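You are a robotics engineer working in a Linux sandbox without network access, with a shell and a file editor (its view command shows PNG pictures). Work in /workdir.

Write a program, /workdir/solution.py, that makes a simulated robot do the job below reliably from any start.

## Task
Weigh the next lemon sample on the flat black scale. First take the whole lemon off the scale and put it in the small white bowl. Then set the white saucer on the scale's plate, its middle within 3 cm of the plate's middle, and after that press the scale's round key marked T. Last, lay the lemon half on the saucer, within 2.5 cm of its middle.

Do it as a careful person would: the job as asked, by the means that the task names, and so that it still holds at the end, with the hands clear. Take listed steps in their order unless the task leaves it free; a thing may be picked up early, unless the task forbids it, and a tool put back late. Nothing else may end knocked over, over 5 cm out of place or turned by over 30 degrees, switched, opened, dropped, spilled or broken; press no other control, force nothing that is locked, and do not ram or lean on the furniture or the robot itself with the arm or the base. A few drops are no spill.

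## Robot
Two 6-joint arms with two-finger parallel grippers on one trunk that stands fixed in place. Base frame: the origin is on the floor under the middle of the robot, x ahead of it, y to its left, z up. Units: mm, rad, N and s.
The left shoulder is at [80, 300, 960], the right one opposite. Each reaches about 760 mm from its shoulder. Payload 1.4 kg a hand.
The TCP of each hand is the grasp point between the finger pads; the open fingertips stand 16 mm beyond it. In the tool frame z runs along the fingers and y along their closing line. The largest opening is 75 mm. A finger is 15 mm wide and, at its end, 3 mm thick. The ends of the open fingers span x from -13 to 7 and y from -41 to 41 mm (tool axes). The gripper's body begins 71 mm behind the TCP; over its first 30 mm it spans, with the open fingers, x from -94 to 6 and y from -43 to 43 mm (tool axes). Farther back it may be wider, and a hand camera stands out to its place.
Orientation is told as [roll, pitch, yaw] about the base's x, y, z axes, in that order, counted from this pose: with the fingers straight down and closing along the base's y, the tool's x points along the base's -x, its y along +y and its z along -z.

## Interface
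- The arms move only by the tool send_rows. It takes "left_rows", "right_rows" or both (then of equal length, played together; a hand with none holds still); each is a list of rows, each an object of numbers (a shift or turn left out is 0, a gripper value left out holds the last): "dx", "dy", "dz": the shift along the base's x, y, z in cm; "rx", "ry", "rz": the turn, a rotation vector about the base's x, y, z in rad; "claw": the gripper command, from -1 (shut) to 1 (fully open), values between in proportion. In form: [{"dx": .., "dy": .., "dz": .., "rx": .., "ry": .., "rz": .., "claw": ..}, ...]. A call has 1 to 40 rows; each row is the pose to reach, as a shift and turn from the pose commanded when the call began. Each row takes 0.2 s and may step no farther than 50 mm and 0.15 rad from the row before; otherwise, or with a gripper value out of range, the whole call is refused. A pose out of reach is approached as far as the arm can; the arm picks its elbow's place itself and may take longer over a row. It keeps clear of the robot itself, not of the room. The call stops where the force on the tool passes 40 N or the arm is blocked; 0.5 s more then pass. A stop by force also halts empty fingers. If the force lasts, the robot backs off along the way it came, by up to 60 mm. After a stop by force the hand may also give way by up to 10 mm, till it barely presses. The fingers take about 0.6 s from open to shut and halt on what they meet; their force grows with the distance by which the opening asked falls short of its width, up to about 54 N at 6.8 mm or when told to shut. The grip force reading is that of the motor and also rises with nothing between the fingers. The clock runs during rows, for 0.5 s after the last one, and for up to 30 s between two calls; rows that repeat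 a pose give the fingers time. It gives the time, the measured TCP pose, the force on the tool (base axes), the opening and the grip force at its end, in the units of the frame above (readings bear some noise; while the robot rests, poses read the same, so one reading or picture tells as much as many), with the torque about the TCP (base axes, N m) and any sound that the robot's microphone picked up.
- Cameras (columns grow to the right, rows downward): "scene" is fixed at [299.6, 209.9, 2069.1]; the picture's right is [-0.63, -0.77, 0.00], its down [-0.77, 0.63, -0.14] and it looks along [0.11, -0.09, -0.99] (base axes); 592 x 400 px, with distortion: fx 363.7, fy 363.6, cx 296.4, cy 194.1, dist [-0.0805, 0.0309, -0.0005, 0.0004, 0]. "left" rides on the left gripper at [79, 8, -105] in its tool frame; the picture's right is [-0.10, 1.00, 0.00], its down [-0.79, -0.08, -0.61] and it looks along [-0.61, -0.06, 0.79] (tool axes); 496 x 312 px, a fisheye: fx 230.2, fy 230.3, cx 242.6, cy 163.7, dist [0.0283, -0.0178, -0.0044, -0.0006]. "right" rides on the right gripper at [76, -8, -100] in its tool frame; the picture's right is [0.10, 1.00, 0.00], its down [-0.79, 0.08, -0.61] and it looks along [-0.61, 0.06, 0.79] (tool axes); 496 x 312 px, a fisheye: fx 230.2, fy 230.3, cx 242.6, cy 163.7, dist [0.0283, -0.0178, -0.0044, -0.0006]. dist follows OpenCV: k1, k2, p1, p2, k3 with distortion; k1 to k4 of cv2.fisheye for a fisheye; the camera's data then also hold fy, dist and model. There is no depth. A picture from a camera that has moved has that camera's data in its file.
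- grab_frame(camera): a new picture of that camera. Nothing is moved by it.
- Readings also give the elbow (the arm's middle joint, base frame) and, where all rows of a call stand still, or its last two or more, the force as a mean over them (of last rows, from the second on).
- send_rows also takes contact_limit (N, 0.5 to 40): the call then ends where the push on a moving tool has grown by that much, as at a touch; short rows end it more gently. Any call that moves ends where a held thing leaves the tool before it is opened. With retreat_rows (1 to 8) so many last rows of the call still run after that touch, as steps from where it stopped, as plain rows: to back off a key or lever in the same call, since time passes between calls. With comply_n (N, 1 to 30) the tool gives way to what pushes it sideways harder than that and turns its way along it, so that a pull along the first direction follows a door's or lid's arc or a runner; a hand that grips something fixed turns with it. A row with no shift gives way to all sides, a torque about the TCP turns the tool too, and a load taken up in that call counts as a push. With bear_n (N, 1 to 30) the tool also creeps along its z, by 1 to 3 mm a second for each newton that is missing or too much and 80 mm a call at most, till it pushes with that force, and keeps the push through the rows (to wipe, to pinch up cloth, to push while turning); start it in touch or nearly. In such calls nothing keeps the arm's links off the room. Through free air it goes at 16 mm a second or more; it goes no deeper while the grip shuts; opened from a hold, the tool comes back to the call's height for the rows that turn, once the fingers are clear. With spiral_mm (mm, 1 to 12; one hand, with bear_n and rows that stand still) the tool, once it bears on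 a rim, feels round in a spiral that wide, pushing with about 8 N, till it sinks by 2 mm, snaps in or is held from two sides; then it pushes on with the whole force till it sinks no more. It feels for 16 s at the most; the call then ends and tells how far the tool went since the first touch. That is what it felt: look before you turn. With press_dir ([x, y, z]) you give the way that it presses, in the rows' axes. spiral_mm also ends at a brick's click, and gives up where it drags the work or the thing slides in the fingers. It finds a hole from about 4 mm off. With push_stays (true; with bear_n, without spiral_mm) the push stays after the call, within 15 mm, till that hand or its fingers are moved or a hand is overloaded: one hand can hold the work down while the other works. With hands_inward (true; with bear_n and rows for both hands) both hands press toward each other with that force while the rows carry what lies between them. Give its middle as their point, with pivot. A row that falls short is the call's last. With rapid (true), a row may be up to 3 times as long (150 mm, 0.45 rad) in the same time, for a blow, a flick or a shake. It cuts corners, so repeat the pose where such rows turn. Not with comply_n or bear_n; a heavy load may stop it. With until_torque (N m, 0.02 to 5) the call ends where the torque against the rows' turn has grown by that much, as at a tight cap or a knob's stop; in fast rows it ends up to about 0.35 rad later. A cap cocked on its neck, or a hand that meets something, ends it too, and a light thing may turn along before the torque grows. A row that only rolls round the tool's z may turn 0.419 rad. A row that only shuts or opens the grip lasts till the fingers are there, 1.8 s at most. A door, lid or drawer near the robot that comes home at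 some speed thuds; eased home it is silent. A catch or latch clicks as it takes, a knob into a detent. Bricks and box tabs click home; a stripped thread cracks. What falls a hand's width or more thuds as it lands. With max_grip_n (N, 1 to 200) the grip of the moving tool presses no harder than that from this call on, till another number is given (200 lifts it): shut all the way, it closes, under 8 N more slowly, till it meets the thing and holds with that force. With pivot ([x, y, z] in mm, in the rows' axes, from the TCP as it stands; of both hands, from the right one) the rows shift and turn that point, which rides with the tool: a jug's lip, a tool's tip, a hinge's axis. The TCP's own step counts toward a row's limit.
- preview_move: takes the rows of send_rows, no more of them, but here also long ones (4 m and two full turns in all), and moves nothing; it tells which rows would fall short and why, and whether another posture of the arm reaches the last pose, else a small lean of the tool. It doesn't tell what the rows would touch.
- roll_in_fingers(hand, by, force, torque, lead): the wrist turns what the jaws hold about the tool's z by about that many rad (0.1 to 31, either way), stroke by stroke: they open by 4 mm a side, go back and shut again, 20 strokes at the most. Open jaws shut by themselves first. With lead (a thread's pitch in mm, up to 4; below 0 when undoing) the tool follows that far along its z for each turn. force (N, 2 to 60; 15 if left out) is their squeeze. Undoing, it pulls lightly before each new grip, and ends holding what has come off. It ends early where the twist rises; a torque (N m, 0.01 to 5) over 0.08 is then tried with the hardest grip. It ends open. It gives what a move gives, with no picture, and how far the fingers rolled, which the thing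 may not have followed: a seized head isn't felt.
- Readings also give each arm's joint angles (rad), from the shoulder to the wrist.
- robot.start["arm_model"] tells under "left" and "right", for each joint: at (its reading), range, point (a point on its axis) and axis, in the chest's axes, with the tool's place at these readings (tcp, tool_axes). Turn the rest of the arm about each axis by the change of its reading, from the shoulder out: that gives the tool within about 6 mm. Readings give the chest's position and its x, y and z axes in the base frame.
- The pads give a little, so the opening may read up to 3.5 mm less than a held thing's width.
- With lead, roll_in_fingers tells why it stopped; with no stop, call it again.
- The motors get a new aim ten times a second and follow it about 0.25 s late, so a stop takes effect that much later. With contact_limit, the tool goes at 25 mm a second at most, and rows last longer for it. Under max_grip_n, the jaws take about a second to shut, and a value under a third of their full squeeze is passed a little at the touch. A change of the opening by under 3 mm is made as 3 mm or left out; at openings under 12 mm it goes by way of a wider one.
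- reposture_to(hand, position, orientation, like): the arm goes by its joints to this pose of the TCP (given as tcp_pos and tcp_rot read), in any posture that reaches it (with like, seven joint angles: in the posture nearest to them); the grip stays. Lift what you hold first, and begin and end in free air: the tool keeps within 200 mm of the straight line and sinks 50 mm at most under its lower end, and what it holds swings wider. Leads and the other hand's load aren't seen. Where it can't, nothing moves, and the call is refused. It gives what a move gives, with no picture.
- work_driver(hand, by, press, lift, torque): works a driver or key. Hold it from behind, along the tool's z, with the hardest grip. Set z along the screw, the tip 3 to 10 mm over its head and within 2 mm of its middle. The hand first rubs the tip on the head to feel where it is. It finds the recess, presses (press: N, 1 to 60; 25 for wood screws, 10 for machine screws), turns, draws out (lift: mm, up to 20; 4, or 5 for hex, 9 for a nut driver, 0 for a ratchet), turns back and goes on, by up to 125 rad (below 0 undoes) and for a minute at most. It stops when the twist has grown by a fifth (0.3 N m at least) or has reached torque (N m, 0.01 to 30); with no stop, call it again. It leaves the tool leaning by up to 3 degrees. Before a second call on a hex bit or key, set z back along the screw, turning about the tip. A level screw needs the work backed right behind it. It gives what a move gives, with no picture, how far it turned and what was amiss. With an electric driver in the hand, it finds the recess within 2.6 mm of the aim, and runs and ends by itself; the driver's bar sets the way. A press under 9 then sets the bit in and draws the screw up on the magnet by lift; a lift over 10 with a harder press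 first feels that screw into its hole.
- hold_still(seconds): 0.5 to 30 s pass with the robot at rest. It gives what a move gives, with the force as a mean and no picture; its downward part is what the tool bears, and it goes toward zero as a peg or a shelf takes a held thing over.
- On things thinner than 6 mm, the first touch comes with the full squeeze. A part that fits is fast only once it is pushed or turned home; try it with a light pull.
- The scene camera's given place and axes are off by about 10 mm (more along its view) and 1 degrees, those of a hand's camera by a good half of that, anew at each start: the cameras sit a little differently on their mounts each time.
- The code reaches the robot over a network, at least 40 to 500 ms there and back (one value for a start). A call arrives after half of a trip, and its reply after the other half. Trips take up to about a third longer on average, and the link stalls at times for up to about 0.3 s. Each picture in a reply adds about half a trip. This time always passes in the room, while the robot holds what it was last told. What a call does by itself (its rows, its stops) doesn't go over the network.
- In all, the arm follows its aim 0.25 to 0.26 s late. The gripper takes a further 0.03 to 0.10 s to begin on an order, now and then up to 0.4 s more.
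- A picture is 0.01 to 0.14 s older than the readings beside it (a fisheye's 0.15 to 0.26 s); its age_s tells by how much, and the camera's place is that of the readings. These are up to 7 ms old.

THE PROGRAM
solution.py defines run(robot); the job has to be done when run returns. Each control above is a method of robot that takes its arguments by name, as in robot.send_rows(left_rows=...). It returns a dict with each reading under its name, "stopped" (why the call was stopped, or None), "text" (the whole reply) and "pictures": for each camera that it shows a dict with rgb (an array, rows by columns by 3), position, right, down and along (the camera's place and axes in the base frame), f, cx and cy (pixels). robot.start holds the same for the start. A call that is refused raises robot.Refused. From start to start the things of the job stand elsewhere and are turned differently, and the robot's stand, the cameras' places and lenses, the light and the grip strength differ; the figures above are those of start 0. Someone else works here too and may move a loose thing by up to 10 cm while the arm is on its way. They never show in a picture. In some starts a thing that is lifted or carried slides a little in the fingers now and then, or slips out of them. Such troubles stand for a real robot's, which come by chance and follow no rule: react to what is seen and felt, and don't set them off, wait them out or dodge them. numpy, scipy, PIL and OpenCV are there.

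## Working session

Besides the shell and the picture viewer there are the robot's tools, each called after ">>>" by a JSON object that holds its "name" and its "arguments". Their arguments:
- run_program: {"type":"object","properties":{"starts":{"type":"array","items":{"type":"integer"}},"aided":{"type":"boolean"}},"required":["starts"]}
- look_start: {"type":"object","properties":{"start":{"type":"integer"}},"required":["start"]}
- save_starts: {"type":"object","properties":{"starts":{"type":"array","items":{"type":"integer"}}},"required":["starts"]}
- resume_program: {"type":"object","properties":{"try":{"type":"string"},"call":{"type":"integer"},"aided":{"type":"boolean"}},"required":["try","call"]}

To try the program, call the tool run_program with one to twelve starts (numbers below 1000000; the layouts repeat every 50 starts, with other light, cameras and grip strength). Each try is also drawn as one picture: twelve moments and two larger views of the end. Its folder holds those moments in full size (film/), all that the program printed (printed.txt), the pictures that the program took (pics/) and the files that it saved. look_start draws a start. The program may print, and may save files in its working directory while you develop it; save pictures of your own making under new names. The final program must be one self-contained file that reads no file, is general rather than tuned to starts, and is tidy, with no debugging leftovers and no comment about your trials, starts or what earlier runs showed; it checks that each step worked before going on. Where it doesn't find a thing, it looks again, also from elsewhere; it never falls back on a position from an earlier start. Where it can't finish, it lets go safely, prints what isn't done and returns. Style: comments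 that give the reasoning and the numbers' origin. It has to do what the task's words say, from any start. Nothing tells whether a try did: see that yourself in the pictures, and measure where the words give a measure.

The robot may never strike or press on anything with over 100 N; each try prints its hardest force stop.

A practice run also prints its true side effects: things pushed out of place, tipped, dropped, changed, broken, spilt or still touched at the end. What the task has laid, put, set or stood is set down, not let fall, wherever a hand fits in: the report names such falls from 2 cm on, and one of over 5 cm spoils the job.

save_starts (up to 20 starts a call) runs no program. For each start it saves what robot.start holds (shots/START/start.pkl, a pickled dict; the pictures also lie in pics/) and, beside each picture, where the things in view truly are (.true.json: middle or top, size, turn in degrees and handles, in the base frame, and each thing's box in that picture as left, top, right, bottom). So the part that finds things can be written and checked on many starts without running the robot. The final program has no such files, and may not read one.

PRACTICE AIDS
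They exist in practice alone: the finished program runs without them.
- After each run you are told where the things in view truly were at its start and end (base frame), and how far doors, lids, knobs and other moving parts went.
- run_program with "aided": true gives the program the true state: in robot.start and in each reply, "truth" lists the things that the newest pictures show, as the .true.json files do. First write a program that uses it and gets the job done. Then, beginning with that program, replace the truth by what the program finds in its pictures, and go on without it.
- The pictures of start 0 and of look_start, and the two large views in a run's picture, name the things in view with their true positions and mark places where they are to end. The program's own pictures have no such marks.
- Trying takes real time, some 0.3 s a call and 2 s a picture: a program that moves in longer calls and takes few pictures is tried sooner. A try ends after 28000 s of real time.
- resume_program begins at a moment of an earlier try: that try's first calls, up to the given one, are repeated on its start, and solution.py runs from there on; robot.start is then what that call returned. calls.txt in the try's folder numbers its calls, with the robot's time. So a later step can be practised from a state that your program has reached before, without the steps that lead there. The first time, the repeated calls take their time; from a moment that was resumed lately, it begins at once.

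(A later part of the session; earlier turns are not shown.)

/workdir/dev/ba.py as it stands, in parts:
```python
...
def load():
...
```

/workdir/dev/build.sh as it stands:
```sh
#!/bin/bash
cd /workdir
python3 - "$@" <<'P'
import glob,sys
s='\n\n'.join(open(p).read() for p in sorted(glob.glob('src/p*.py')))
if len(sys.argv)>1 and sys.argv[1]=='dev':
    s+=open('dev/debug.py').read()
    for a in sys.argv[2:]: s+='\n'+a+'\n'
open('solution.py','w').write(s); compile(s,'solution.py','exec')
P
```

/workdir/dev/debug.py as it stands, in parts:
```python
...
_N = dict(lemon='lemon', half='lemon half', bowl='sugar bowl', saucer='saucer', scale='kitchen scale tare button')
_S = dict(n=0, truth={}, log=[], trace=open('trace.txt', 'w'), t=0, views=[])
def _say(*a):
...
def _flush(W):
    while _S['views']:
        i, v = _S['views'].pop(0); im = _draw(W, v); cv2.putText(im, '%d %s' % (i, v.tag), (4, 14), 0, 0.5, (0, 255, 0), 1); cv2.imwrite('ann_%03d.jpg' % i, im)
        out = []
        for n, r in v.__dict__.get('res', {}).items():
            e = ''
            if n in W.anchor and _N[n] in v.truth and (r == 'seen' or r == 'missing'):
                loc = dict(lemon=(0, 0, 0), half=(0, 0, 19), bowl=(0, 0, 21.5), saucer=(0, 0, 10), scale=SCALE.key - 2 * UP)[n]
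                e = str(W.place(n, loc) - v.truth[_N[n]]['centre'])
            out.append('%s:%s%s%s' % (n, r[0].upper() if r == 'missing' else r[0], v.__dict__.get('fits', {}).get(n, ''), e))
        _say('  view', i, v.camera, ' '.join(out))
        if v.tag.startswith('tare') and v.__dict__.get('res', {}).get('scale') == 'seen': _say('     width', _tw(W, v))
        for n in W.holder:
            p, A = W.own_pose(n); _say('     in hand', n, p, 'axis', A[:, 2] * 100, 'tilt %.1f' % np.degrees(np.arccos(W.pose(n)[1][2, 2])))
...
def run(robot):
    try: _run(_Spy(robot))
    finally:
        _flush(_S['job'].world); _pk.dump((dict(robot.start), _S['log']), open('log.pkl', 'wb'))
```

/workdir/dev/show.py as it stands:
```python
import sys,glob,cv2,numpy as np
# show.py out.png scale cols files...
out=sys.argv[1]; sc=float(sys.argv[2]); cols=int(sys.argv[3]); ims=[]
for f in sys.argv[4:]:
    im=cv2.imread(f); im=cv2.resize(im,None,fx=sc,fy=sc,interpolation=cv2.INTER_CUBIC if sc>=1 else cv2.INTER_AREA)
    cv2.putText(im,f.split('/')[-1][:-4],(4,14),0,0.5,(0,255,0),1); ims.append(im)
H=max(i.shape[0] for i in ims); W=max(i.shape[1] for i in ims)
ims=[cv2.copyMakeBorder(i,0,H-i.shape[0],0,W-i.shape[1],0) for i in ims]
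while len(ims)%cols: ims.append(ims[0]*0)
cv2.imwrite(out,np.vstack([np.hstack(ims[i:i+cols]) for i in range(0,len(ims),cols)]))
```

```bash
cd /workdir && head -120 runs/009_start28/trace.txt | cut -c1-230
```

```text
[  0.0] PREPARE  
[  0.0]   search scene saucer True [483.3 441.  928.9]
[  0.0]   search scene bowl True [ 626.2 -189.4  930.5]
[  0.0]   search scene lemon True [651.2 100.2 962. ]
[  0.0]   search scene half True [577.6 -38.7 933.8]
[  0.0]   search scene scale True [549.9 109.4 938. ]
[  0.0]   view 0 scene saucer:s(100,88)[15.   6.3  3.7] bowl:s(100,100)[16.2 15.8  7.7] lemon:s(100,96)[15.8  9.6 -5.2] half:s(100,100)[15.5 15.5 13.5] scale:s(100,100)[17.1  9.4  0. ]
[  7.1]   glide left [ 308.7  302.4 1010. ] err [-0.5  0.3 -0.8] [-0.   0.2  0. ] F [-2.9, 0.0, -2.2]
[  9.7]   travel left [ 260.  300. 1040.] err [-0.5 -0.8  1.6]
[ 15.1]   glide right [ 306.9 -298.2 1010. ] err [-1.3 -0.3 -0.4] [-0.   0.2  0.1] F [-3.6, -0.7, -2.4]
[ 17.7]   travel right [ 260. -300. 1040.] err [ 1.1 -0.3  1.3]
[ 21.5]   travel left [ 358.2  184.  1115. ] err [ 0.6 -0.6 -1.4]
[ 21.5]   calibrate left True support 0.94 [  7.1  -3.1 -10.6]
[ 21.5]   view 1 left saucer:h bowl:s(100,95)[14.3 11.1  5.3] lemon:s(100,95)[11.3  8.8  0.2] half:s(100,100)[12.4  8.7  3.2] scale:s(100,100)[13.3  6.2  0. ]
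[ 25.4]   travel left [ 260.  300. 1040.] err [0.6 1.  2.6]
[ 30.1]   travel right [ 305.5  -94.7 1115. ] err [-0.6  0.3 -4.5]
[ 30.1]   calibrate right True support 0.89 [ 0.6 -1.6 -3.4]
[ 30.1]   view 2 right saucer:s(100,100)[ 7.7  2.8 -0.2] bowl:s(100,98)[11.2  6.6  1.5] lemon:s(100,86)[ 8.4  6.9 -0.2] half:s(100,100)[8.8 6.1 1.5] scale:s(100,100)[10.   4.8  0. ]
[ 34.8]   travel right [ 260. -300. 1040.] err [ 1.9 -0.2  1. ]
[ 34.8] SURVEY  
[ 34.8]   view 3 scene saucer:s(100,91)[ 7.7  2.1 -0.6] bowl:s(100,100)[10.7  7.5  1.9] lemon:s(100,96)[ 7.8  6.3 -0. ] half:s(100,100)[9.  6.5 1.7] scale:s(100,100)[9.9 4.7 0. ]
[ 34.8] PICK RIGHT LEMON c8.5 [639.9  88.9 968.5] tilt63 side31 roll-50 bend0.40
[ 49.5]   travel right [ 605.1   16.7 1009.4] err [-0.4 -0.6  7.1]
[ 49.5]   view 4 right saucer:s(61,94)[ 8.8  1.4 -1. ] bowl:h lemon:s(100,89)[6.8 4.6 0.1] half:s(32,100)[8.2 5.7 1.8] scale:s(100,80)[9.2 3.8 0. ]
[ 52.4]   glide right [621.8  51.  989. ] err [-0.5 -0.6 -0.3] [-0.2 -0.1  0.3] F [-5.4, -3.1, -2.2]
[ 52.4]   view 5 right saucer:h(30,82) bowl:h lemon:s(100,84)[6.9 5.3 0. ] half:h scale:s(100,96)[9.1 3.8 0. ]
[ 54.9]   glide right [632.3  73.3 976.7] err [-0.4 -0.3  0.8] [ 0.1 -0.1  0.1] F [-6.9, -4.4, -1.3]
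[ 54.9]   view 6 right saucer:h(23,31) bowl:h lemon:s(100,64)[6.9 5.5 0. ] half:h scale:s(100,95)[9.  3.9 0. ]
[ 57.5]   glide right [639.3  88.  968.5] err [ 0.9 -0.8  0.8] [ 0.3  0.  -0.2] F [-6.1, -3.8, 0.3]
[ 57.5] SETBACK the lemon is not where it was
[ 57.5]   view 7 right saucer:h bowl:h lemon:M(100,61)[6.9 5.5 0. ] half:h scale:s(100,93)[9.  3.9 0. ]
[ 57.5] RECOVER  
[ 58.9]   fingers right 75.0 -> 75.0 force 0.0
[ 62.3]   glide right [621.8  46.2 991.6] err [  0.5   0.9 -10.5] [-0.9  1.1 -0.1] F [7.4, 3.7, 0.9]
[ 69.9]   travel right [ 260. -300. 1040.] err [-0.2 -0.4  2.4]
[ 69.9] SURVEY  
[ 69.9]   view 8 scene saucer:s(100,89)[ 8.4  1.2 -0.9] bowl:s(100,100)[9.1 7.3 2.2] lemon:s(100,96)[7.2 5.3 0. ] half:s(100,100)[8.2 6.1 1.7] scale:s(100,100)[9.1 4.1 0. ]
[ 69.9] PICK RIGHT LEMON c9.2 [639.3  88.  968.6] tilt63 side31 roll-50 bend0.41
[ 84.1]   travel right [ 604.5   15.7 1009.4] err [-0.1  1.  -2.9]
[ 84.1]   view 9 right saucer:s(50,100)[ 8.5  1.1 -1. ] bowl:h lemon:s(100,86)[ 6.7  4.9 -0. ] half:s(39,95)[8.2 6.  1.7] scale:s(100,91)[8.8 3.9 0. ]
[ 86.8]   glide right [621.7  51.3 988.9] err [-1.5 -0.5 -0.7] [-0.   0.1  0.4] F [-7.9, -3.4, -1.2]
[ 86.8]   view 10 right saucer:s(30,94)[ 8.4  1.2 -1. ] bowl:h lemon:s(100,82)[6.9 5.4 0. ] half:h scale:s(100,96)[8.8 4.  0. ]
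[ 89.3]   glide right [632.3  73.5 976.7] err [ 0.3 -0.   0.2] [ 0.2  0.2 -0. ] F [-7.7, -4.3, -2.5]
[ 89.3]   view 11 right saucer:h(23,38) bowl:h lemon:s(100,64)[7.  5.6 0. ] half:h scale:s(100,95)[8.8 3.9 0. ]
[ 91.8]   glide right [639.4  88.1 968.5] err [ 0.6 -0.4  1. ] [ 0.2 -0.  -0.2] F [-7.7, -3.7, -1.5]
[ 91.8] SETBACK the lemon is not where it was
[ 91.8]   view 12 right saucer:h bowl:h lemon:M(100,61)[6.9 5.6 0. ] half:h scale:s(100,93)[8.8 4.  0. ]
[ 91.8] RECOVER  
[ 93.4]   fingers right 75.0 -> 75.0 force 0.0
[ 96.7]   glide right [621.7  46.7 991.8] err [-0.1  0.5 -9.6] [-0.8  0.9 -0.4] F [4.2, 3.0, 0.4]
[104.3]   travel right [ 260. -300. 1040.] err [-1.   0.5  2.3]
[104.3] SURVEY  
[104.3]   view 13 scene saucer:s(100,93)[ 8.4  1.1 -1.1] bowl:s(100,100)[8.9 7.7 2.2] lemon:s(100,96)[7.  5.4 0.1] half:s(100,100)[8.1 6.3 1.7] scale:s(100,100)[8.9 4.2 0. ]
[104.3] PICK RIGHT LEMON c10.1 [639.1  88.  968.6] tilt63 side31 roll-50 bend0.42
[118.9]   travel right [ 604.3   15.8 1009.5] err [0.4 0.8 2.1]
[118.9]   view 14 right saucer:s(57,94)[ 8.4  1.1 -1. ] bowl:h lemon:s(100,89)[ 6.8  4.9 -0. ] half:s(36,100)[8.2 6.2 1.7] scale:s(100,84)[8.8 4.  0. ]
[121.9]   glide right [621.7  51.3 988.9] err [-2.  -0.4 -2.5] [0.1 0.6 0.1] F [-7.5, -3.0, -1.2]
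[121.9]   view 15 right saucer:h(30,82) bowl:h lemon:s(100,80)[ 6.8  5.6 -0. ] half:h scale:s(100,96)[8.6 4.1 0. ]
[124.4]   glide right [632.2  73.7 976.6] err [0.6 0.3 3. ] [-0.3 -0.1 -0.4] F [-5.2, -3.3, -0.4]
[124.4] SETBACK the lemon is not where it was
[124.4]   view 16 right saucer:h bowl:h lemon:M(100,59)[ 6.7  5.6 -0.1] half:h scale:s(100,95)[8.6 4.1 0. ]
[124.4] RECOVER  
[125.9]   fingers right 75.0 -> 75.0 force 0.1
[128.8]   glide right [ 614.5   32.8 1001.9] err [ 0.8 -0.  -8.8] [ 0.   0.6 -0.1] F [6.7, 4.2, 1.5]
[136.4]   travel right [ 260. -300. 1040.] err [-0.4 -0.   1.6]
[136.4] SURVEY  
[136.4]   view 17 scene saucer:s(100,91)[ 8.2  1.1 -1. ] bowl:s(100,100)[8.7 8.  2.1] lemon:s(100,96)[ 6.9  5.4 -0. ] half:s(100,100)[8.  6.5 1.6] scale:s(100,100)[8.7 4.3 0. ]
[136.4] PICK RIGHT LEMON c11.1 [638.9  88.1 968.5] tilt63 side31 roll-50 bend0.42
[151.0]   travel right [ 604.1   15.8 1009.4] err [-1.   0.1  0.1]
[151.0]   view 18 right saucer:s(54,100)[ 8.2  1.1 -1. ] bowl:h lemon:s(100,88)[ 6.6  5.1 -0.1] half:s(39,95)[8.1 6.5 1.6] scale:s(100,88)[8.7 4.2 0. ]
[153.9]   glide right [621.6  51.5 988.9] err [-0.  -0.3  0.3] [-0.  -0.2  0.1] F [-6.0, -2.5, -0.3]
[153.9]   view 19 right saucer:s(30,94)[ 8.2  1.  -1.1] bowl:h lemon:s(100,82)[ 6.7  5.5 -0.1] half:h scale:s(100,98)[8.6 4.2 0. ]
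[156.4]   glide right [632.1  73.5 976.6] err [-0.4 -0.5 -0.3] [-0.1 -0.2  0. ] F [-6.8, -4.1, -1.4]
[156.4]   view 20 right saucer:h bowl:h lemon:s(100,62)[ 6.4  6.  -0. ] half:h scale:s(100,95)[8.6 4.2 0. ]
[158.9]   glide right [638.8  88.5 968.5] err [ 0.4 -0.6  1.3] [0.1 0.2 0.1] F [-4.4, -1.9, -0.4]
[158.9] SETBACK the lemon is not where it was
[158.9]   view 21 right saucer:h bowl:h lemon:M(100,61)[ 6.4  6.  -0. ] half:h scale:s(100,93)[8.6 4.2 0. ]
[158.9] RECOVER  
[160.4]   fingers right 75.0 -> 75.0 force 0.1
[163.8]   glide right [621.1  46.7 991.8] err [ 1.4  1.3 -9.4] [-0.2  0.6 -0.1] F [6.3, 2.8, 1.0]
[171.4]   travel right [ 260. -300. 1040.] err [-1.7  0.   2.8]
[171.4] SURVEY  
[171.4]   view 22 scene saucer:s(100,88)[ 8.2  1.  -1.1] bowl:s(100,100)[8.7 8.3 2.1] lemon:s(100,96)[ 6.8  5.5 -0. ] half:s(100,100)[8.  6.6 1.7] scale:s(100,100)[8.7 4.4 0. ]
[171.4] PICK RIGHT LEMON c12.1 [638.8  88.2 968.5] tilt63 side31 roll-50 bend0.42
[185.9]   travel right [ 604.    15.9 1009.4] err [-0.2  0.4  0.7]
[185.9]   view 23 right saucer:s(55,97)[ 8.2  1.1 -1.1] bowl:h lemon:s(100,89)[ 6.6  5.3 -0. ] half:s(39,95)[8.1 6.7 1.7] scale:s(100,86)[8.6 4.3 0. ]
[188.8]   glide right [621.6  51.7 988.9] err [-2.1 -1.5 -0.9] [-0.1  0.3 -0.1] F [-4.3, -2.7, -0.8]
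[188.8]   view 24 right saucer:s(30,94)[ 8.2  1.1 -1.1] bowl:h lemon:s(100,82)[ 6.7  5.8 -0. ] half:h scale:s(100,96)[8.6 4.3 0. ]
[191.5]   glide right [632.1  73.9 976.7] err [ 1.5  0.4 -0.2] [-0.2  0.1  0.1] F [2.9, 1.2, 0.8]
[191.5]   view 25 right saucer:h bowl:h lemon:s(100,64)[6.6 6.1 0. ] half:h scale:s(100,93)[8.6 4.3 0. ]
[195.2]   glide right [639.   88.6 968.5] err [-0.1  0.8  0.9] [ 0.3  0.1 -0.2] F [-10.4, -5.9, -2.2]
[195.2] SETBACK the lemon is not where it was
[195.2]   view 26 right saucer:h bowl:h lemon:M(100,54)[6.5 6.  0. ] half:h scale:s(100,93)[8.6 4.3 0. ]
[195.2] RECOVER  
[196.7]   fingers right 75.0 -> 75.0 force 0.0
[200.1]   glide right [620.7  48.3 992.2] err [  1.4  -0.1 -10.8] [-0.4  1.   0.2] F [6.4, 4.0, 1.6]
[207.7]   travel right [ 260. -300. 1040.] err [-0.8 -0.5  1.6]
[207.7] SURVEY  
[207.7]   view 27 scene saucer:s(100,93)[ 8.2  1.1 -1.1] bowl:s(100,100)[8.6 8.5 2.1] lemon:s(100,98)[6.8 5.6 0. ] half:s(100,100)[8.  6.8 1.7] scale:s(100,100)[8.7 4.4 0. ]
[207.7] PICK RIGHT LEMON c13.0 [638.8  88.2 968.6] tilt63 side31 roll-50 bend0.42
[222.7]   travel right [ 604.1   16.  1009.4] err [0.5 0.4 0. ]
[222.7]   view 28 right saucer:s(55,100)[ 8.2  1.1 -1.1] bowl:h lemon:s(100,89)[6.6 5.4 0. ] half:s(39,91)[8.1 6.8 1.7] scale:s(100,89)[8.6 4.4 0. ]
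[225.7]   glide right [621.6  51.8 989. ] err [-2.  -1.  -1.6] [ 0.   0.5 -0.1] F [-7.0, -3.1, -0.4]
[225.7]   view 29 right saucer:s(30,94)[ 8.2  1.1 -1.1] bowl:h lemon:s(100,80)[6.5 6.  0. ] half:h scale:s(100,96)[8.6 4.4 0. ]
[228.2]   glide right [632.   74.1 976.7] err [-0.9 -0.7  0.7] [0.2 0.2 0.2] F [-8.4, -4.3, -1.6]
[228.2]   view 30 right saucer:h(23,46) bowl:h lemon:s(100,64)[6.5 6.4 0. ] half:h scale:s(100,95)[8.6 4.4 0. ]
[233.4]   glide right [638.9  88.9 968.5] err [-0.   0.4  1. ] [0.2 0.2 0. ] F [5.0, 2.0, 2.3]
[233.4] SETBACK the lemon is not where it was
[233.4]   view 31 right saucer:h bowl:h lemon:M(100,61)[6.4 6.4 0. ] half:h scale:s(100,93)[8.6 4.4 0. ]
[233.4] RECOVER  
[235.0]   fingers right 75.0 -> 75.0 force 0.0
[238.4]   glide right [620.8  48.3 991.5] err [ -1.4  -0.5 -12.5] [-1.1  1.3 -0.2] F [7.6, 3.9, 1.5]
[246.0]   travel right [ 260. -300. 1040.] err [-1.6 -1.3  3.1]
[246.0] SURVEY  
[246.0]   view 32 scene saucer:s(100,89)[ 8.1  1.1 -1.1] bowl:s(100,100)[8.6 8.8 2.1] lemon:s(100,96)[6.7 5.7 0.1] half:s(100,100)[8.  6.9 1.6] scale:s(100,100)[8.7 4.5 0. ]
[246.0] PICK RIGHT LEMON c13.5 [634.4  92.  969.1] tilt60 side-10 roll-26 bend0.39
[260.5]   travel right [ 564.9   56.8 1014.1] err [-2.6  3.  -1.7]
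[260.5]   view 33 right saucer:s(100,89)[ 8.2  1.4 -1. ] bowl:h lemon:s(100,91)[8.7 6.3 0. ] half:h scale:s(100,100)[8.4 4.6 0. ]
[263.6]   glide right [601.6  74.9 991.5] err [ 0.5 -1.5  1.1] [ 0.1 -0.1  0.2] F [-5.2, -3.3, -1.0]
[263.6]   view 34 right saucer:s(100,88)[ 8.3  1.5 -1. ] bowl:h lemon:s(100,86)[9.7 6.3 0.1] half:h scale:s(100,100)[8.3 4.4 0. ]
```

```bash
cd /workdir && sed -n '/PICK.*LEMON/,/PICK.*SAUCER/p' runs/009_start3/trace.txt | cut -c1-230;  sed -n '/PICK.*LEMON/,/PICK.*SAUCER/p' runs/009_start48/trace.txt | cut -c1-230; grep -h width runs/009*/trace.txt
```

```text
[ 36.1] PICK RIGHT LEMON c3.3 [648.5   3.  967.8] tilt54 side21 roll-43 bend0.44
[ 43.9]   travel right [ 601.7  -52.8 1020.7] err [-1.2 -0.8  3.7]
[ 43.9]   view 4 right saucer:s(59,94)[13.4 -6.1  0.7] bowl:h lemon:s(100,91)[ 6.2 -4.2  0.3] half:h scale:s(100,100)[ 7.4 -3.5  0. ]
[ 47.1]   glide right [626.3 -22.6 994.2] err [1.8 0.  1.6] [ 0.  -0.4 -0.1] F [-5.9, -2.5, -1.9]
[ 47.1]   view 5 right saucer:s(48,85)[13.2 -6.   0.7] bowl:h lemon:s(100,88)[ 6.2 -3.8  0.2] half:h scale:s(100,77)[ 7.6 -3.4  0. ]
[ 49.5]   glide right [640.3  -5.5 978.3] err [-1.2 -0.6 -0.8] [0.2 0.2 0.1] F [-6.9, -3.3, -1.9]
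[ 49.5]   view 6 right saucer:h(38,67) bowl:h lemon:s(100,73)[ 6.3 -3.8 -0. ] half:h scale:s(100,100)[ 7.4 -3.3  0. ]
[ 52.0]   glide right [649.8   5.7 967.4] err [0.2 0.2 1.7] [0.1 0.2 0.2] F [-7.2, -4.1, -1.7]
[ 52.0]   view 7 right saucer:h(34,74) bowl:h lemon:s(100,66)[ 6.3 -3.7 -0.2] half:h scale:s(100,100)[ 7.3 -3.2  0. ]
[ 54.7]   fingers right 0 -> 55.0 force 20.5
[ 62.8]   glide right [ 649.9    6.5 1017.9] err [ 0.8 -1.2  6.6] [ 0.1 -0.7  0.2] F [2.0, 2.1, 0.3]
[ 62.8]   view 8 right saucer:s(100,98)[12.7 -5.5  1. ] bowl:h half:h scale:s(100,88)[ 7.3 -3.1  0. ] lemon:s(64,86)[ 7.3 -5.4  0.5]
[ 62.8]      in hand lemon [-1.1 -0.2  4.6] axis [-70.   28.8  65.3] tilt 86.9
[ 62.8] PUT RIGHT LEMON 
[ 62.8]   plan put c1.5 [ 670.4 -333.6  961.5] tilt45 side6 roll4 bend0.58 
[ 70.6]   travel right [ 670.4 -333.6 1011.5] err [0.7 1.2 4.2]
[ 70.6]   view 9 right saucer:h bowl:s(98,95)[ 1.5 -4.6 -0.3] half:h scale:h lemon:s(64,92)[ 2.5 -4.8 -1.3]
[ 70.6]      in hand lemon [-1.2 -0.4  4.8] axis [-70.   27.6  65.8] tilt 83.7
[ 70.6]   plan put c1.5 [ 670.8 -336.1  960.8] tilt45 side5 roll2 bend0.58 
[ 72.4]   glide right [ 670.8 -336.1 1010.8] err [ 0.1 -0.4  0.4] [ 0.3 -0.1  0.1] F [5.3, -0.1, 2.2]
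[ 72.4]   view 10 right saucer:h bowl:s(91,96)[ 1.8 -4.9 -0.4] half:h scale:h lemon:s(62,91)[ 2.6 -5.  -1.2]
[ 72.4]      in hand lemon [-1.5 -0.3  4.9] axis [-70.4  26.5  65.8] tilt 84.3
[ 72.4]   plan put c1.6 [ 667.8 -336.3  967.6] tilt45 side5 roll2 bend0.58 
[ 75.0]   glide right [ 667.8 -336.3  977.6] err [ 1.2  0.1 -3. ] [-0.2 -0.1  0. ] F [0.1, -0.7, -0.1]
[ 75.0]   view 11 right saucer:h bowl:s(73,78)[ 1.8 -3.3 -0.7] half:h scale:h lemon:s(68,63)[22.4 -0.4  0.1]
[ 75.0]      in hand lemon [-15.6   2.9  17.4] axis [-58.6  33.2  74. ] tilt 95.0
[ 75.0]   plan put NONE 
[ 75.0] SETBACK the lemon cannot be set down as planned
[ 75.0] RECOVER  
[ 75.0] SURVEY  
[ 75.0]   view 12 scene saucer:s(100,100)[12.5 -6.   1. ] bowl:s(30,100)[ 1.2 -3.1 -0.6] half:s(100,100)[ 3.6 -2.3  0.1] scale:s(100,100)[ 7.2 -3.4  0. ]
[ 75.0]      in hand lemon [-15.6   2.9  17.4] axis [-58.6  33.2  74. ] tilt 95.0
[ 75.0] PUT RIGHT LEMON 
[ 75.0]   plan put c13.7 [ 665.6 -323.   990.4] tilt33 side15 roll112 bend0.44 
[ 88.2]   travel right [ 665.6 -323.  1040.4] err [-1.5 -2.   1.5]
[ 88.2]   view 13 right saucer:h bowl:s(55,90)[ 3.1 -1.7 -0.5] half:s(66,97)[ 3.5 -1.9  0.2] scale:h lemon:s(71,78)[ 12.3  -5.4 -14.4]
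[ 88.2]      in hand lemon [-6.7  1.4 18.8] axis [-60.4  39.8  69. ] tilt 126.3
[ 88.2]   plan put c14.9 [ 663.2 -328.4  987.4] tilt32 side9 roll113 bend0.53 
[ 90.9]   glide right [ 663.2 -328.4 1037.4] err [0.1 0.6 0.6] [ 0.3 -0.3  0. ] F [-6.1, 0.8, -3.0]
[ 90.9]   view 14 right saucer:h bowl:s(54,97)[ 2.6 -1.7 -0.4] half:s(57,100)[ 3.5 -1.9  0.2] scale:h lemon:s(70,82)[ 11.4  -6.2 -14.6]
[ 90.9]      in hand lemon [-6.4  1.2 18.4] axis [-59.5  39.4  70. ] tilt 125.9
[ 90.9]   plan put c14.9 [ 663.  -328.7  987.2] tilt32 side9 roll113 bend0.53 
[ 95.1]   glide right [ 663.  -328.7  997.2] err [-0.2 -1.1  0.7] [ 0.   0.2 -0.3] F [1.2, 1.1, -2.6]
[ 95.1]   view 15 right saucer:h bowl:s(71,88)[ 2.6 -2.9 -0. ] half:s(41,100)[ 3.7 -2.4  0.3] scale:h lemon:s(70,74)[  9.   -7.1 -13.6]
[ 95.1]      in hand lemon [-6.3  0.9 18.1] axis [-59.8  38.8  70.1] tilt 128.2
[ 95.1]   plan put c14.6 [ 663.  -330.1  987.2] tilt33 side9 roll112 bend0.58 
[ 95.1] LET_GO RIGHT LEMON 
[100.2]   fingers right 66 -> 66.3 force 0.1
[103.4]   glide right [ 644.1 -331.9 1039.4] err [ 0.1 -1.1  2.4] [-0.1 -0.5 -0.2] F [4.7, -0.4, 1.0]
[112.9]   travel right [ 260. -300. 1040.] err [ 0.1 -0.2  2.3]
[112.9] SURVEY  
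[112.9]   view 16 scene saucer:s(100,100)[13.4 -7.5  0.7] bowl:s(86,100)[ 2.6 -3.6  0.3] lemon:s(95,91)[ 3.1 -6.7 -6.2] half:s(100,100)[ 4.7 -3.4  0.5] scale:s(100,100)[ 8.2 -4.8  0. ]
[112.9] PICK LEFT SAUCER c0.3 [495.4 282.2 943.5] tilt66 side4 roll-90 bend2.34
[ 36.8] PICK RIGHT LEMON c5.7 [640.9  88.5 968.1] tilt63 side16 roll-38 bend0.37
[ 46.3]   travel right [ 588.3   27.9 1008.9] err [ 0.6 -2.   2.8]
[ 46.3]   view 4 right saucer:s(93,98)[-0.3  4.4  1. ] bowl:h lemon:s(100,84)[1.  6.8 0.1] half:h scale:s(100,100)[2.1 5.  0. ]
[ 49.5]   glide right [615.6  58.2 989. ] err [ 1.4 -0.4  1.7] [-0.4 -0.4  0.2] F [-3.8, -3.0, -0.2]
[ 49.5]   view 5 right saucer:s(86,90)[-0.4  4.3  0.9] bowl:h lemon:s(100,84)[1.  6.3 0.1] half:h scale:s(100,91)[1.9 4.9 0. ]
[ 52.3]   glide right [631.5  75.9 976.7] err [ 0.6  0.  -0.4] [ 0.1 -0.3 -0. ] F [-2.5, -2.7, -0.7]
[ 52.3]   view 6 right saucer:s(79,86)[-0.4  4.2  0.8] bowl:h lemon:s(100,68)[0.6 6.2 0. ] half:h scale:s(100,100)[1.8 4.9 0. ]
[ 55.1]   glide right [641.6  87.9 968.5] err [-0.8  0.2  1.1] [-0.   0.4 -0.2] F [-4.4, -4.5, -0.4]
[ 55.1]   view 7 right saucer:s(77,81)[-0.4  4.3  0.8] bowl:h lemon:s(100,73)[ 0.7  6.4 -0.1] half:h scale:s(100,98)[1.8 4.9 0. ]
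[ 57.7]   fingers right 0 -> 55.1 force 21.2
[ 62.6]   glide right [ 642.1   88.4 1019.2] err [ 0.5 -0.   1.7] [-0.  -0.3  0. ] F [0.9, 1.2, -1.9]
[ 62.6]   view 8 right saucer:s(100,93)[-0.4  4.4  0.9] bowl:h half:h scale:s(100,79)[1.7 4.9 0. ] lemon:s(70,74)[1.4 4.3 0.4]
[ 62.6]      in hand lemon [-1.   0.1  9.2] axis [-66.4  34.8  66.2] tilt 83.3
[ 62.6] PUT RIGHT LEMON 
[ 62.6]   plan put c0.9 [ 666.9 -233.6  965.3] tilt48 side1 roll0 bend0.63 
[ 69.6]   travel right [ 666.9 -233.6 1015.3] err [ 0.5 -0.9  9.9]
[ 69.6]   view 9 right saucer:h bowl:s(75,95)[ 1.3  5.9 -0.6] half:s(43,96)[ 1.5  6.8 -0.3] scale:h lemon:s(70,85)[ 3.6  5.9 -0.7]
[ 69.6]      in hand lemon [-1.7 -0.2 10.3] axis [-65.9  32.6  67.8] tilt 83.9
[ 69.6]   plan put c1.1 [ 664.3 -236.8  963.6] tilt47 side2 roll-1 bend0.63 
[ 71.6]   glide right [ 664.3 -236.8 1013.6] err [-1.3  0.7 -4.8] [0.1 0.5 0.1] F [1.2, 1.2, 1.5]
[ 71.6]   view 10 right saucer:h bowl:s(86,96)[ 0.8  6.1 -0.8] half:s(64,81)[ 1.4  6.5 -0.4] scale:h lemon:s(70,95)[ 3.5  6.  -1.4]
[ 71.6]      in hand lemon [-1.9 -0.3 10.7] axis [-66.   31.5  68.2] tilt 86.6
[ 71.6]   plan put c1.1 [ 663.3 -236.6  963.5] tilt47 side2 roll-1 bend0.65 
[ 74.2]   glide right [ 663.3 -236.6  973.5] err [ 1.7 -1.8  1.6] [-0.4 -0.5 -0.2] F [-11.7, -1.8, -4.2]
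[ 74.2]   view 11 right saucer:h bowl:s(73,78)[ 1.1  6.7 -1.2] half:s(73,88)[ 1.2  6.2 -0.5] scale:h lemon:s(73,66)[26.8 11.2 -0.4]
[ 74.2]      in hand lemon [-18.5   2.   27.8] axis [-53.7  41.4  73.5] tilt 96.0
[ 74.2]   plan put NONE 
[ 74.2] SETBACK the lemon cannot be set down as planned
[ 74.2] RECOVER  
[ 74.2] SURVEY  
[ 74.2]   view 12 scene saucer:s(100,79)[-0.7  4.   1.3] bowl:h(29,100) half:s(100,100)[ 1.1  6.8 -0.5] scale:s(100,100)[1.2 4.6 0. ]
[ 74.2]      in hand lemon [-18.5   2.   27.8] axis [-53.7  41.4  73.5] tilt 96.0
[ 74.2]   view 13 left bowl:s(39,82)[ 0.7  6.6 -1. ]
[ 74.2]      in hand lemon [-18.5   2.   27.8] axis [-53.7  41.4  73.5] tilt 96.0
[ 74.2] PUT RIGHT LEMON 
[ 74.2]   plan put c6.7 [ 656.8 -219.1  994.5] tilt33 side3 roll109 bend0.53 
[ 87.2]   travel right [ 656.8 -219.1 1044.5] err [-1.1 -0.6  3.1]
[ 87.2]   view 14 right saucer:h bowl:s(59,94)[ 2.1  8.2 -0.7] half:s(100,100)[ 0.6  6.7 -0.1] scale:h lemon:s(73,76)[ 11.3   2.  -16.3]
[ 87.2]      in hand lemon [-6.9  1.2 25. ] axis [-55.7  47.9  67.9] tilt 114.0
[ 87.2]   plan put c8.5 [ 657.8 -228.5  990.3] tilt31 side3 roll110 bend0.34 
[ 89.0]   glide right [ 657.8 -228.5 1040.3] err [ 0.7  0.7 -4.3] [0.3 0.3 0.3] F [3.7, 0.9, 0.4]
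[ 89.0]   view 15 right saucer:h bowl:s(57,97)[ 1.5  7.4 -0.5] half:s(100,100)[0.7 6.3 0. ] scale:h lemon:s(75,76)[ 11.1   2.  -17.3]
[ 89.0]      in hand lemon [-6.7  1.2 25. ] axis [-56.   48.   67.5] tilt 114.7
[ 89.0]   plan put c8.4 [ 657.2 -229.4  990.3] tilt31 side4 roll110 bend0.34 
[ 95.0]   glide right [ 657.2 -229.4 1000.3] err [-0.1  1.1 -1.3] [-0.5  0.2  0.2] F [-9.5, -0.3, -5.5]
[ 95.0]   view 16 right saucer:h bowl:s(66,92)[ 1.6  8.4 -0.7] half:s(61,100)[ 0.5  6.6 -0.1] scale:h lemon:s(75,79)[  9.4   2.7 -17.2]
[ 95.0]      in hand lemon [-6.8  0.9 24.8] axis [-55.9  47.6  67.9] tilt 116.2
[ 95.0]   plan put c8.3 [ 657.6 -228.4  990.2] tilt31 side3 roll110 bend0.34 
[ 95.0] LET_GO RIGHT LEMON 
[ 99.6]   fingers right 66 -> 65.6 force 0.1
[102.8]   glide right [ 638.3 -230.3 1045.3] err [ 2.6  0.2 -1.1] [ 0.7 -0.1 -0. ] F [0.3, -0.8, -2.0]
[112.8]   travel right [ 260. -300. 1040.] err [-1.2 -1.  -3.9]
[112.8] SURVEY  
[112.8]   view 17 scene saucer:s(100,79)[-0.9  2.   1. ] bowl:s(89,100)[ 0.   5.1 -0.3] lemon:s(98,100)[-0.2  1.9 -5.4] half:s(100,100)[-0.9  4.8  0.2] scale:s(100,100)[-0.1  2.6  0. ]
[112.8] PICK RIGHT SAUCER c0.3 [506.1 260.5 943.8] tilt66 side-1 roll-89 bend0.66
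[144.6]      width None
[147.3]      width 48.0
[159.4]   text width 29.0
[159.4]      width 29.0
[165.1]      width 47.0
[167.3]      width 47.0
[179.6]   text width 28.0
[179.6]      width 28.0
[173.9]      width 47.0
[176.3]      width 48.0
[188.4]   text width 28.0
[188.4]      width 28.0
```

```bash
cd /workdir && python3 dev/show.py v/a.png 1.9 2 runs/009_start28/ann_007.jpg runs/009_start3/ann_007.jpg runs/009_start3/ann_010.jpg runs/009_start3/ann_011.jpg runs/009_start48/ann_011.jpg runs/009_start3/ann_015.jpg; tail -42 runs/009_start28/trace.txt | cut -c1-200
```

```text
[489.3]   glide left [641.5  93.7 964.6] err [-0.3  0.2  0.2] [ 0.3  0.  -0. ] F [-7.5, 1.7, -0.9]
[489.3] SETBACK the lemon is not where it was
[489.3]   view 66 left saucer:h bowl:h lemon:M(96,59)[6.1 1.5 0.2] half:M(57,38)[6.5 6.2 1.6] scale:s(100,98)[7.8 4.6 0. ]
[489.3] RECOVER  
[490.8]   fingers left 75.0 -> 75.0 force 0.1
[493.8]   glide left [628.4 134.  992. ] err [ 2.  -0.3 -5.2] [-0.  -0.1  0.4] F [7.8, -0.9, 1.1]
[503.8]   travel left [ 260.  300. 1040.] err [-2.9  0.3  0.9]
[503.8] SURVEY  
[503.8]   view 67 scene saucer:s(100,91)[ 8.6  1.  -0.6] bowl:s(100,100)[7.  8.1 1.6] lemon:s(100,96)[6.  4.7 0.2] half:s(100,100)[6.6 6.3 1.6] scale:s(100,100)[8.1 4.2 0. ]
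[503.8] PICK LEFT LEMON c1.5 [638.9  96.6 971.1] tilt39 side-27 roll-103 bend0.53
[521.2]   travel left [ 608.   144.1 1041. ] err [ 0.3 -1.1  3.1]
[521.2]   view 68 left saucer:h bowl:h lemon:s(100,93)[5.9 4.4 0.2] half:h scale:s(100,100)[7.8 4.  0. ]
[524.1]   glide left [ 623.4  120.  1006.1] err [-0.6  0.6  1. ] [-0.4  0.3  0. ] F [-3.7, 0.9, 0.1]
[524.1]   view 69 left saucer:h bowl:h lemon:s(100,95)[6.  4.2 0.2] half:h scale:s(100,100)[7.7 3.9 0. ]
[526.4]   glide left [632.8 105.7 985.1] err [ 0.6 -0.8  0.5] [0.2 0.  0.5] F [-6.0, 1.1, -0.5]
[526.4]   view 70 left saucer:h bowl:h lemon:s(100,91)[6.4 3.9 0.2] half:h scale:s(100,96)[7.6 3.9 0. ]
[528.6]   glide left [639.3  95.9 971.1] err [-0.7  1.  -0.8] [ 0.2 -0.2 -0.2] F [-6.8, 1.2, -2.1]
[528.6]   view 71 left saucer:h bowl:h lemon:s(93,94)[6.3 3.9 0.2] half:h scale:s(96,63)[7.6 3.9 0. ]
[531.8]   fingers left 0 -> 52.5 force 21.7
[539.8]   glide left [ 640.5   96.  1021.4] err [ 0.8 -1.8 -5.1] [-0.2  0.1 -0.2] F [-3.9, 0.7, -1.4]
[539.8]   view 72 left saucer:h bowl:h half:s(39,100)[6.6 5.7 1.7] scale:s(100,96)[7.6 4.1 0. ] lemon:s(62,97)[7.6 4.7 1.3]
[539.8]      in hand lemon [-2.1  0.2  5.6] axis [-84.1  -7.7 -53.6] tilt 89.3
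[539.8] PUT LEFT LEMON 
[539.8]   plan put c0.1 [478.7 265.1 953.9] tilt39 side23 roll102 bend1.91 relay
[560.3]   travel left [ 478.7  265.1 1003.9] err [ 1.4 -3.  -0.2]
[560.3]   view 73 left saucer:s(38,100)[ 8.   1.9 -0.6] bowl:s(57,81)[6.5 8.1 1.8] half:h scale:h lemon:s(62,97)[ 7.4  1.9 -1.5]
[560.3]      in hand lemon [-1.9 -0.   5.2] axis [-83.1  -7.3 -55.1] tilt 86.9
[560.3]   plan put c0.1 [479.3 265.5 953.8] tilt39 side23 roll103 bend1.91 relay
[562.0]   glide left [ 479.3  265.5 1003.8] err [-0.6  0.1 -0.7] [ 0.3  0.3 -0.4] F [3.4, -2.2, 0.2]
[562.0]   view 74 left saucer:s(43,96)[ 8.   2.  -0.6] bowl:s(70,77)[6.5 8.1 1.8] half:h scale:h lemon:s(61,97)[ 7.3  1.8 -0.7]
[562.0]      in hand lemon [-1.8 -0.   5.1] axis [-82.4  -6.8 -56.2] tilt 87.7
[562.0]   plan put c0.1 [479.3 265.5 953.7] tilt39 side23 roll103 bend1.91 relay
[564.7]   glide left [479.3 265.5 963.7] err [1.  0.2 0.3] [0.1 0.1 0.3] F [0.1, -0.3, 0.6]
[564.7]   view 75 left saucer:s(32,100)[ 8.1  2.  -0.6] bowl:s(82,89)[6.4 8.  1.8] half:s(38,81)[6.4 6.2 1.7] scale:h lemon:s(61,97)[ 7.5  1.7 -0.5]
[564.7]      in hand lemon [-1.7  0.   5.1] axis [-81.8  -6.4 -57.2] tilt 87.0
[564.7]   plan put c0.1 [479.4 265.4 953.7] tilt39 side23 roll103 bend1.91 relay
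[564.7] LET_GO LEFT LEMON 
[568.7]   fingers left 66 -> 66.6 force 0.2
[571.9]   glide left [ 457.4  257.7 1007.5] err [ 0.7  1.1 -0.2] [ 0.2 -0.3  0.2] F [1.3, 0.9, -1.7]
[571.9] GIVE_UP  
[571.9] RECOVER  
[581.3]   travel left [ 260.  300. 1040.] err [-1.6 -1.   1.8]
```

View /workdir/v/a.png

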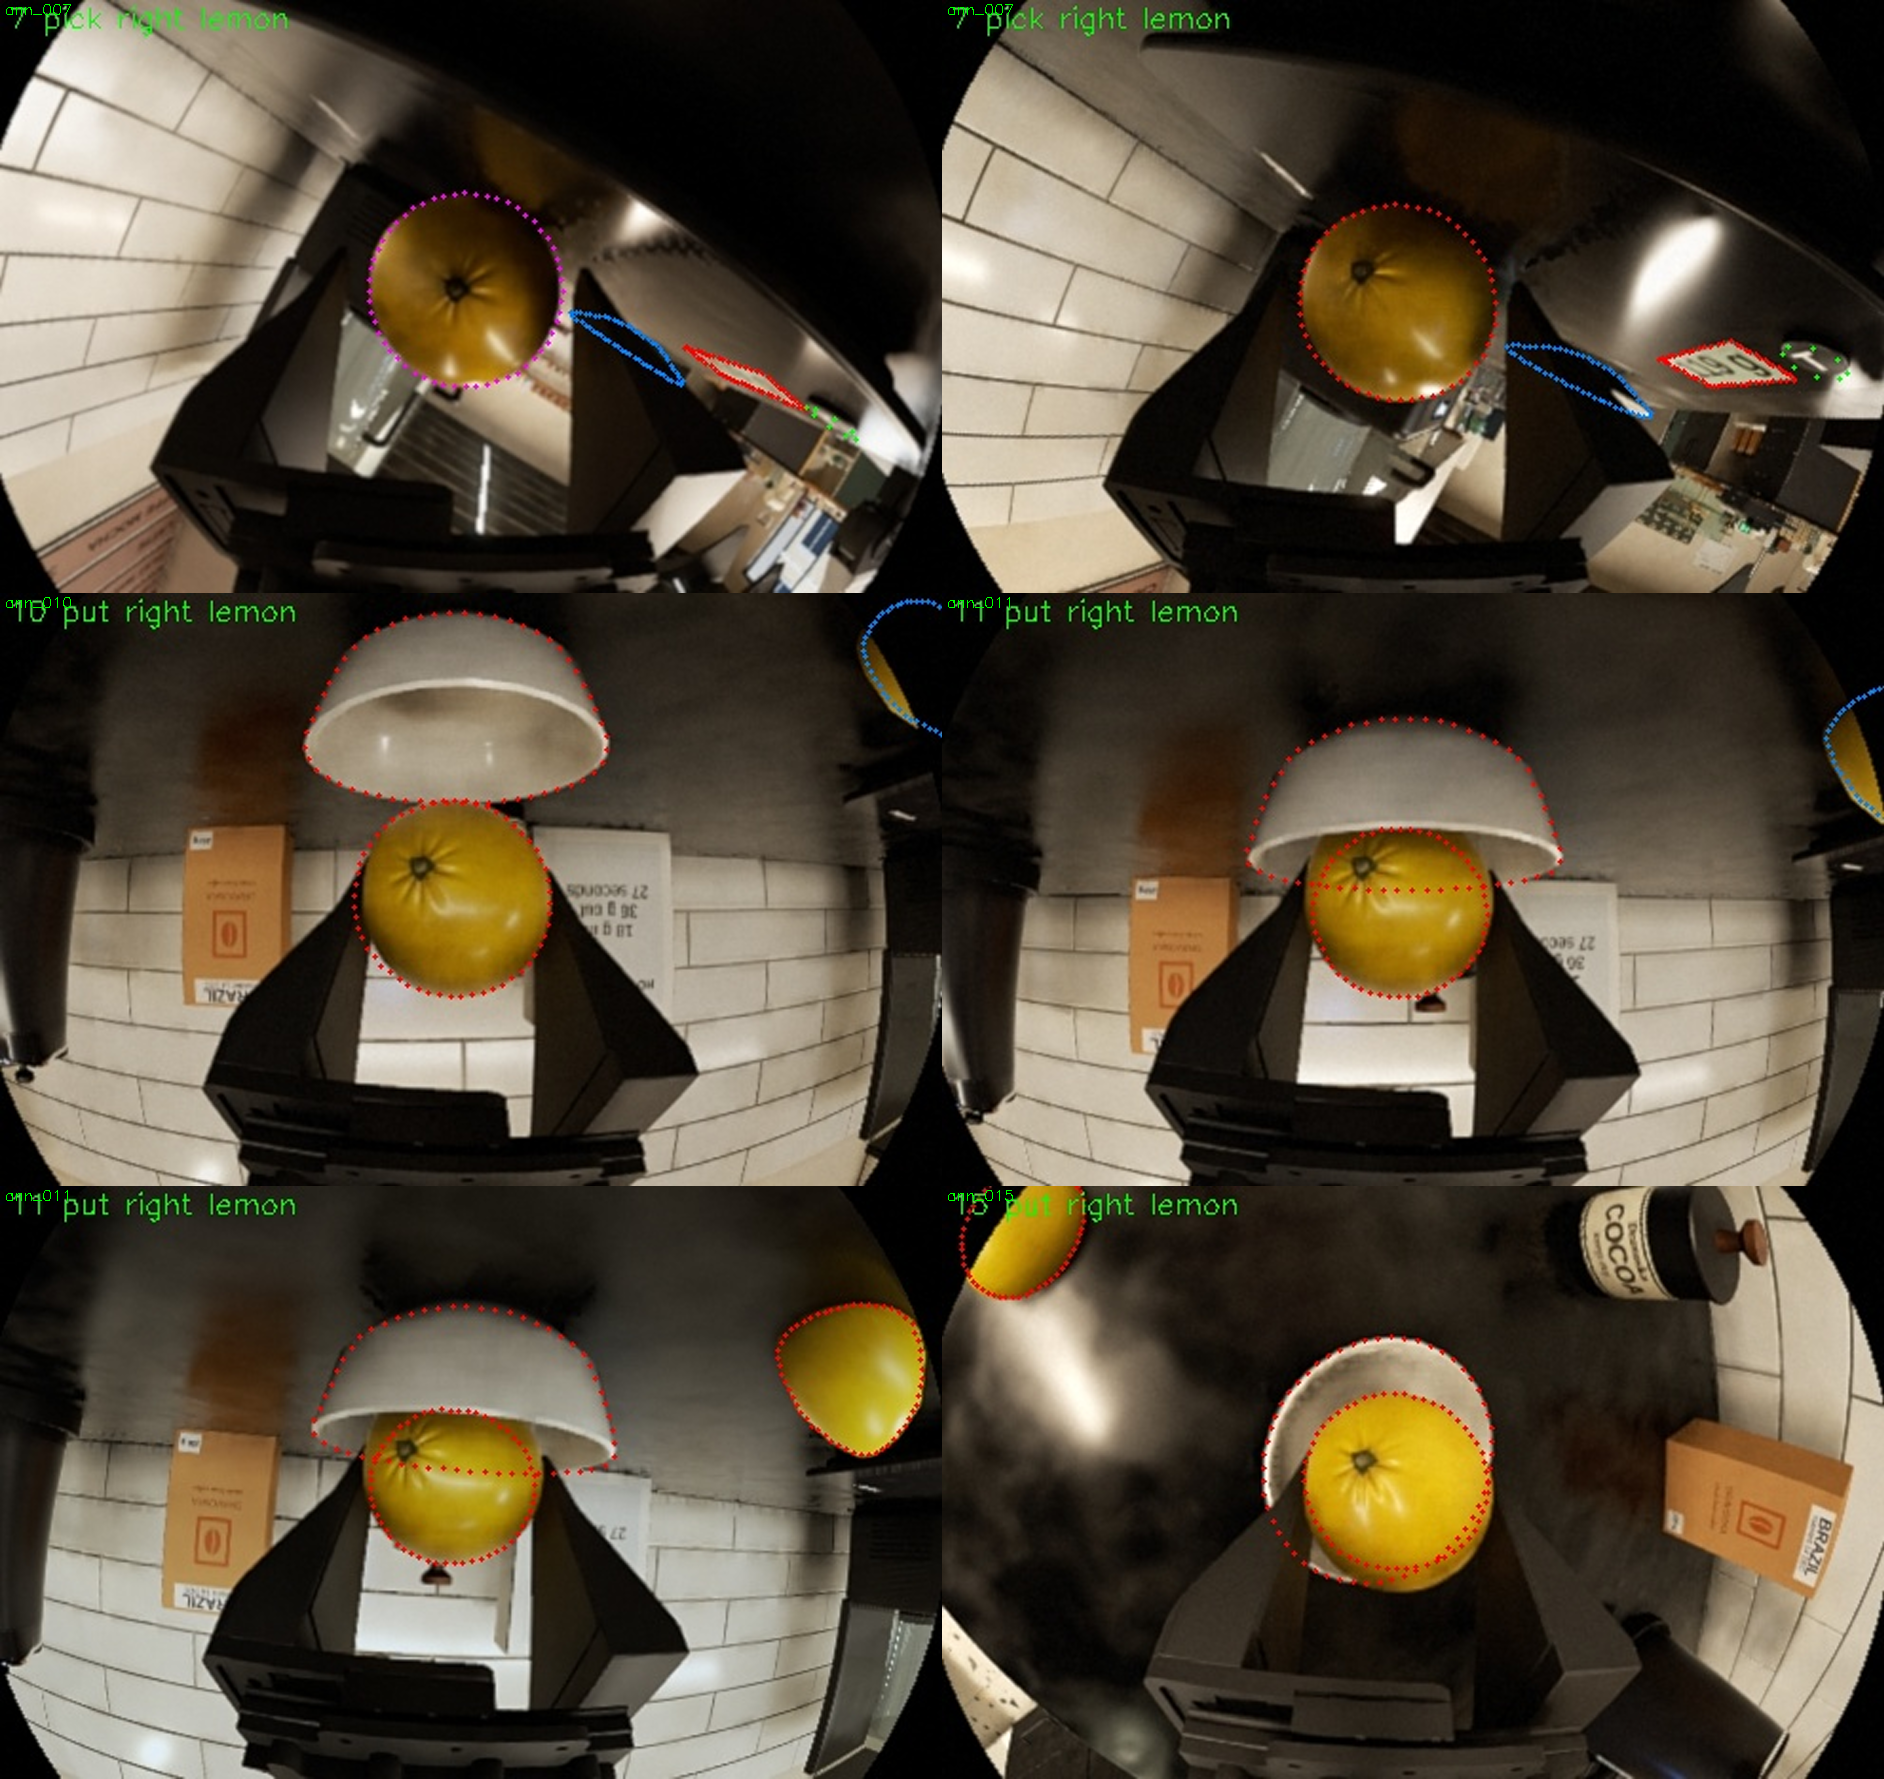

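```bash
cd /workdir && python3 - <<'E'
def sub(path, old, new):
    s=open(path).read(); assert s.count(old)==1,(path,old,s.count(old)); open(path,'w').write(s.replace(old,new))
D='dev/debug.py'
sub(D,"        out = []\n","        out = []; _S['snaps'].append(dict(i=i, tag=v.tag, camera=v.camera, picture=v.lens, truth=v.truth, res=dict(v.__dict__.get('res', {})), world=_pk.dumps(W.__dict__)))\n")
sub(D,"views=[])","views=[], snaps=[])")
sub(D,"open('log.pkl', 'wb'))","open('log.pkl', 'wb')); _pk.dump(_S['snaps'], open('snaps.pkl', 'wb'))")
E
dev/build.sh dev MOST_ROUNDS=14
cat > dev/replay.py <<'E'
import pickle,sys,os,glob
d=glob.glob('/workdir/runs/'+sys.argv[1]+'*')[0]
st,log=pickle.load(open(d+'/log.pkl','rb'))
out='/workdir/replay/'+os.path.basename(d); os.makedirs(out,exist_ok=True); os.chdir(out)
exec(open('/workdir/solution.py').read())
class R:
    start=st
    class Refused(Exception): pass
    i=0
    def nxt(s,kind):
        e=log[s.i]; s.i+=1; assert e[0]==kind,(s.i,e[0],kind); return e[2]
    def send_rows(s,**k): return s.nxt('rows')
    def grab_frame(s,**k): return s.nxt('pic')
run(R())
E
(python3 dev/replay.py 009_start28; python3 dev/replay.py 009_start0) > /dev/null & python3 dev/replay.py 009_start3; python3 dev/replay.py 009_start48; wait; for s in 0 3 28 48; do cp replay/009_start$s/snaps.pkl runs/009_start$s/; done; du -sh runs/009*; df -h /workdir | tail -1
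```

```text
Setback: the lemon cannot be set down as planned.
Setback: the lemon cannot be set down as planned.
55M	runs/009_start0
106M	runs/009_start28
59M	runs/009_start3
70M	runs/009_start48
/dev/vda        252G  2.4G   79G   3% /
```

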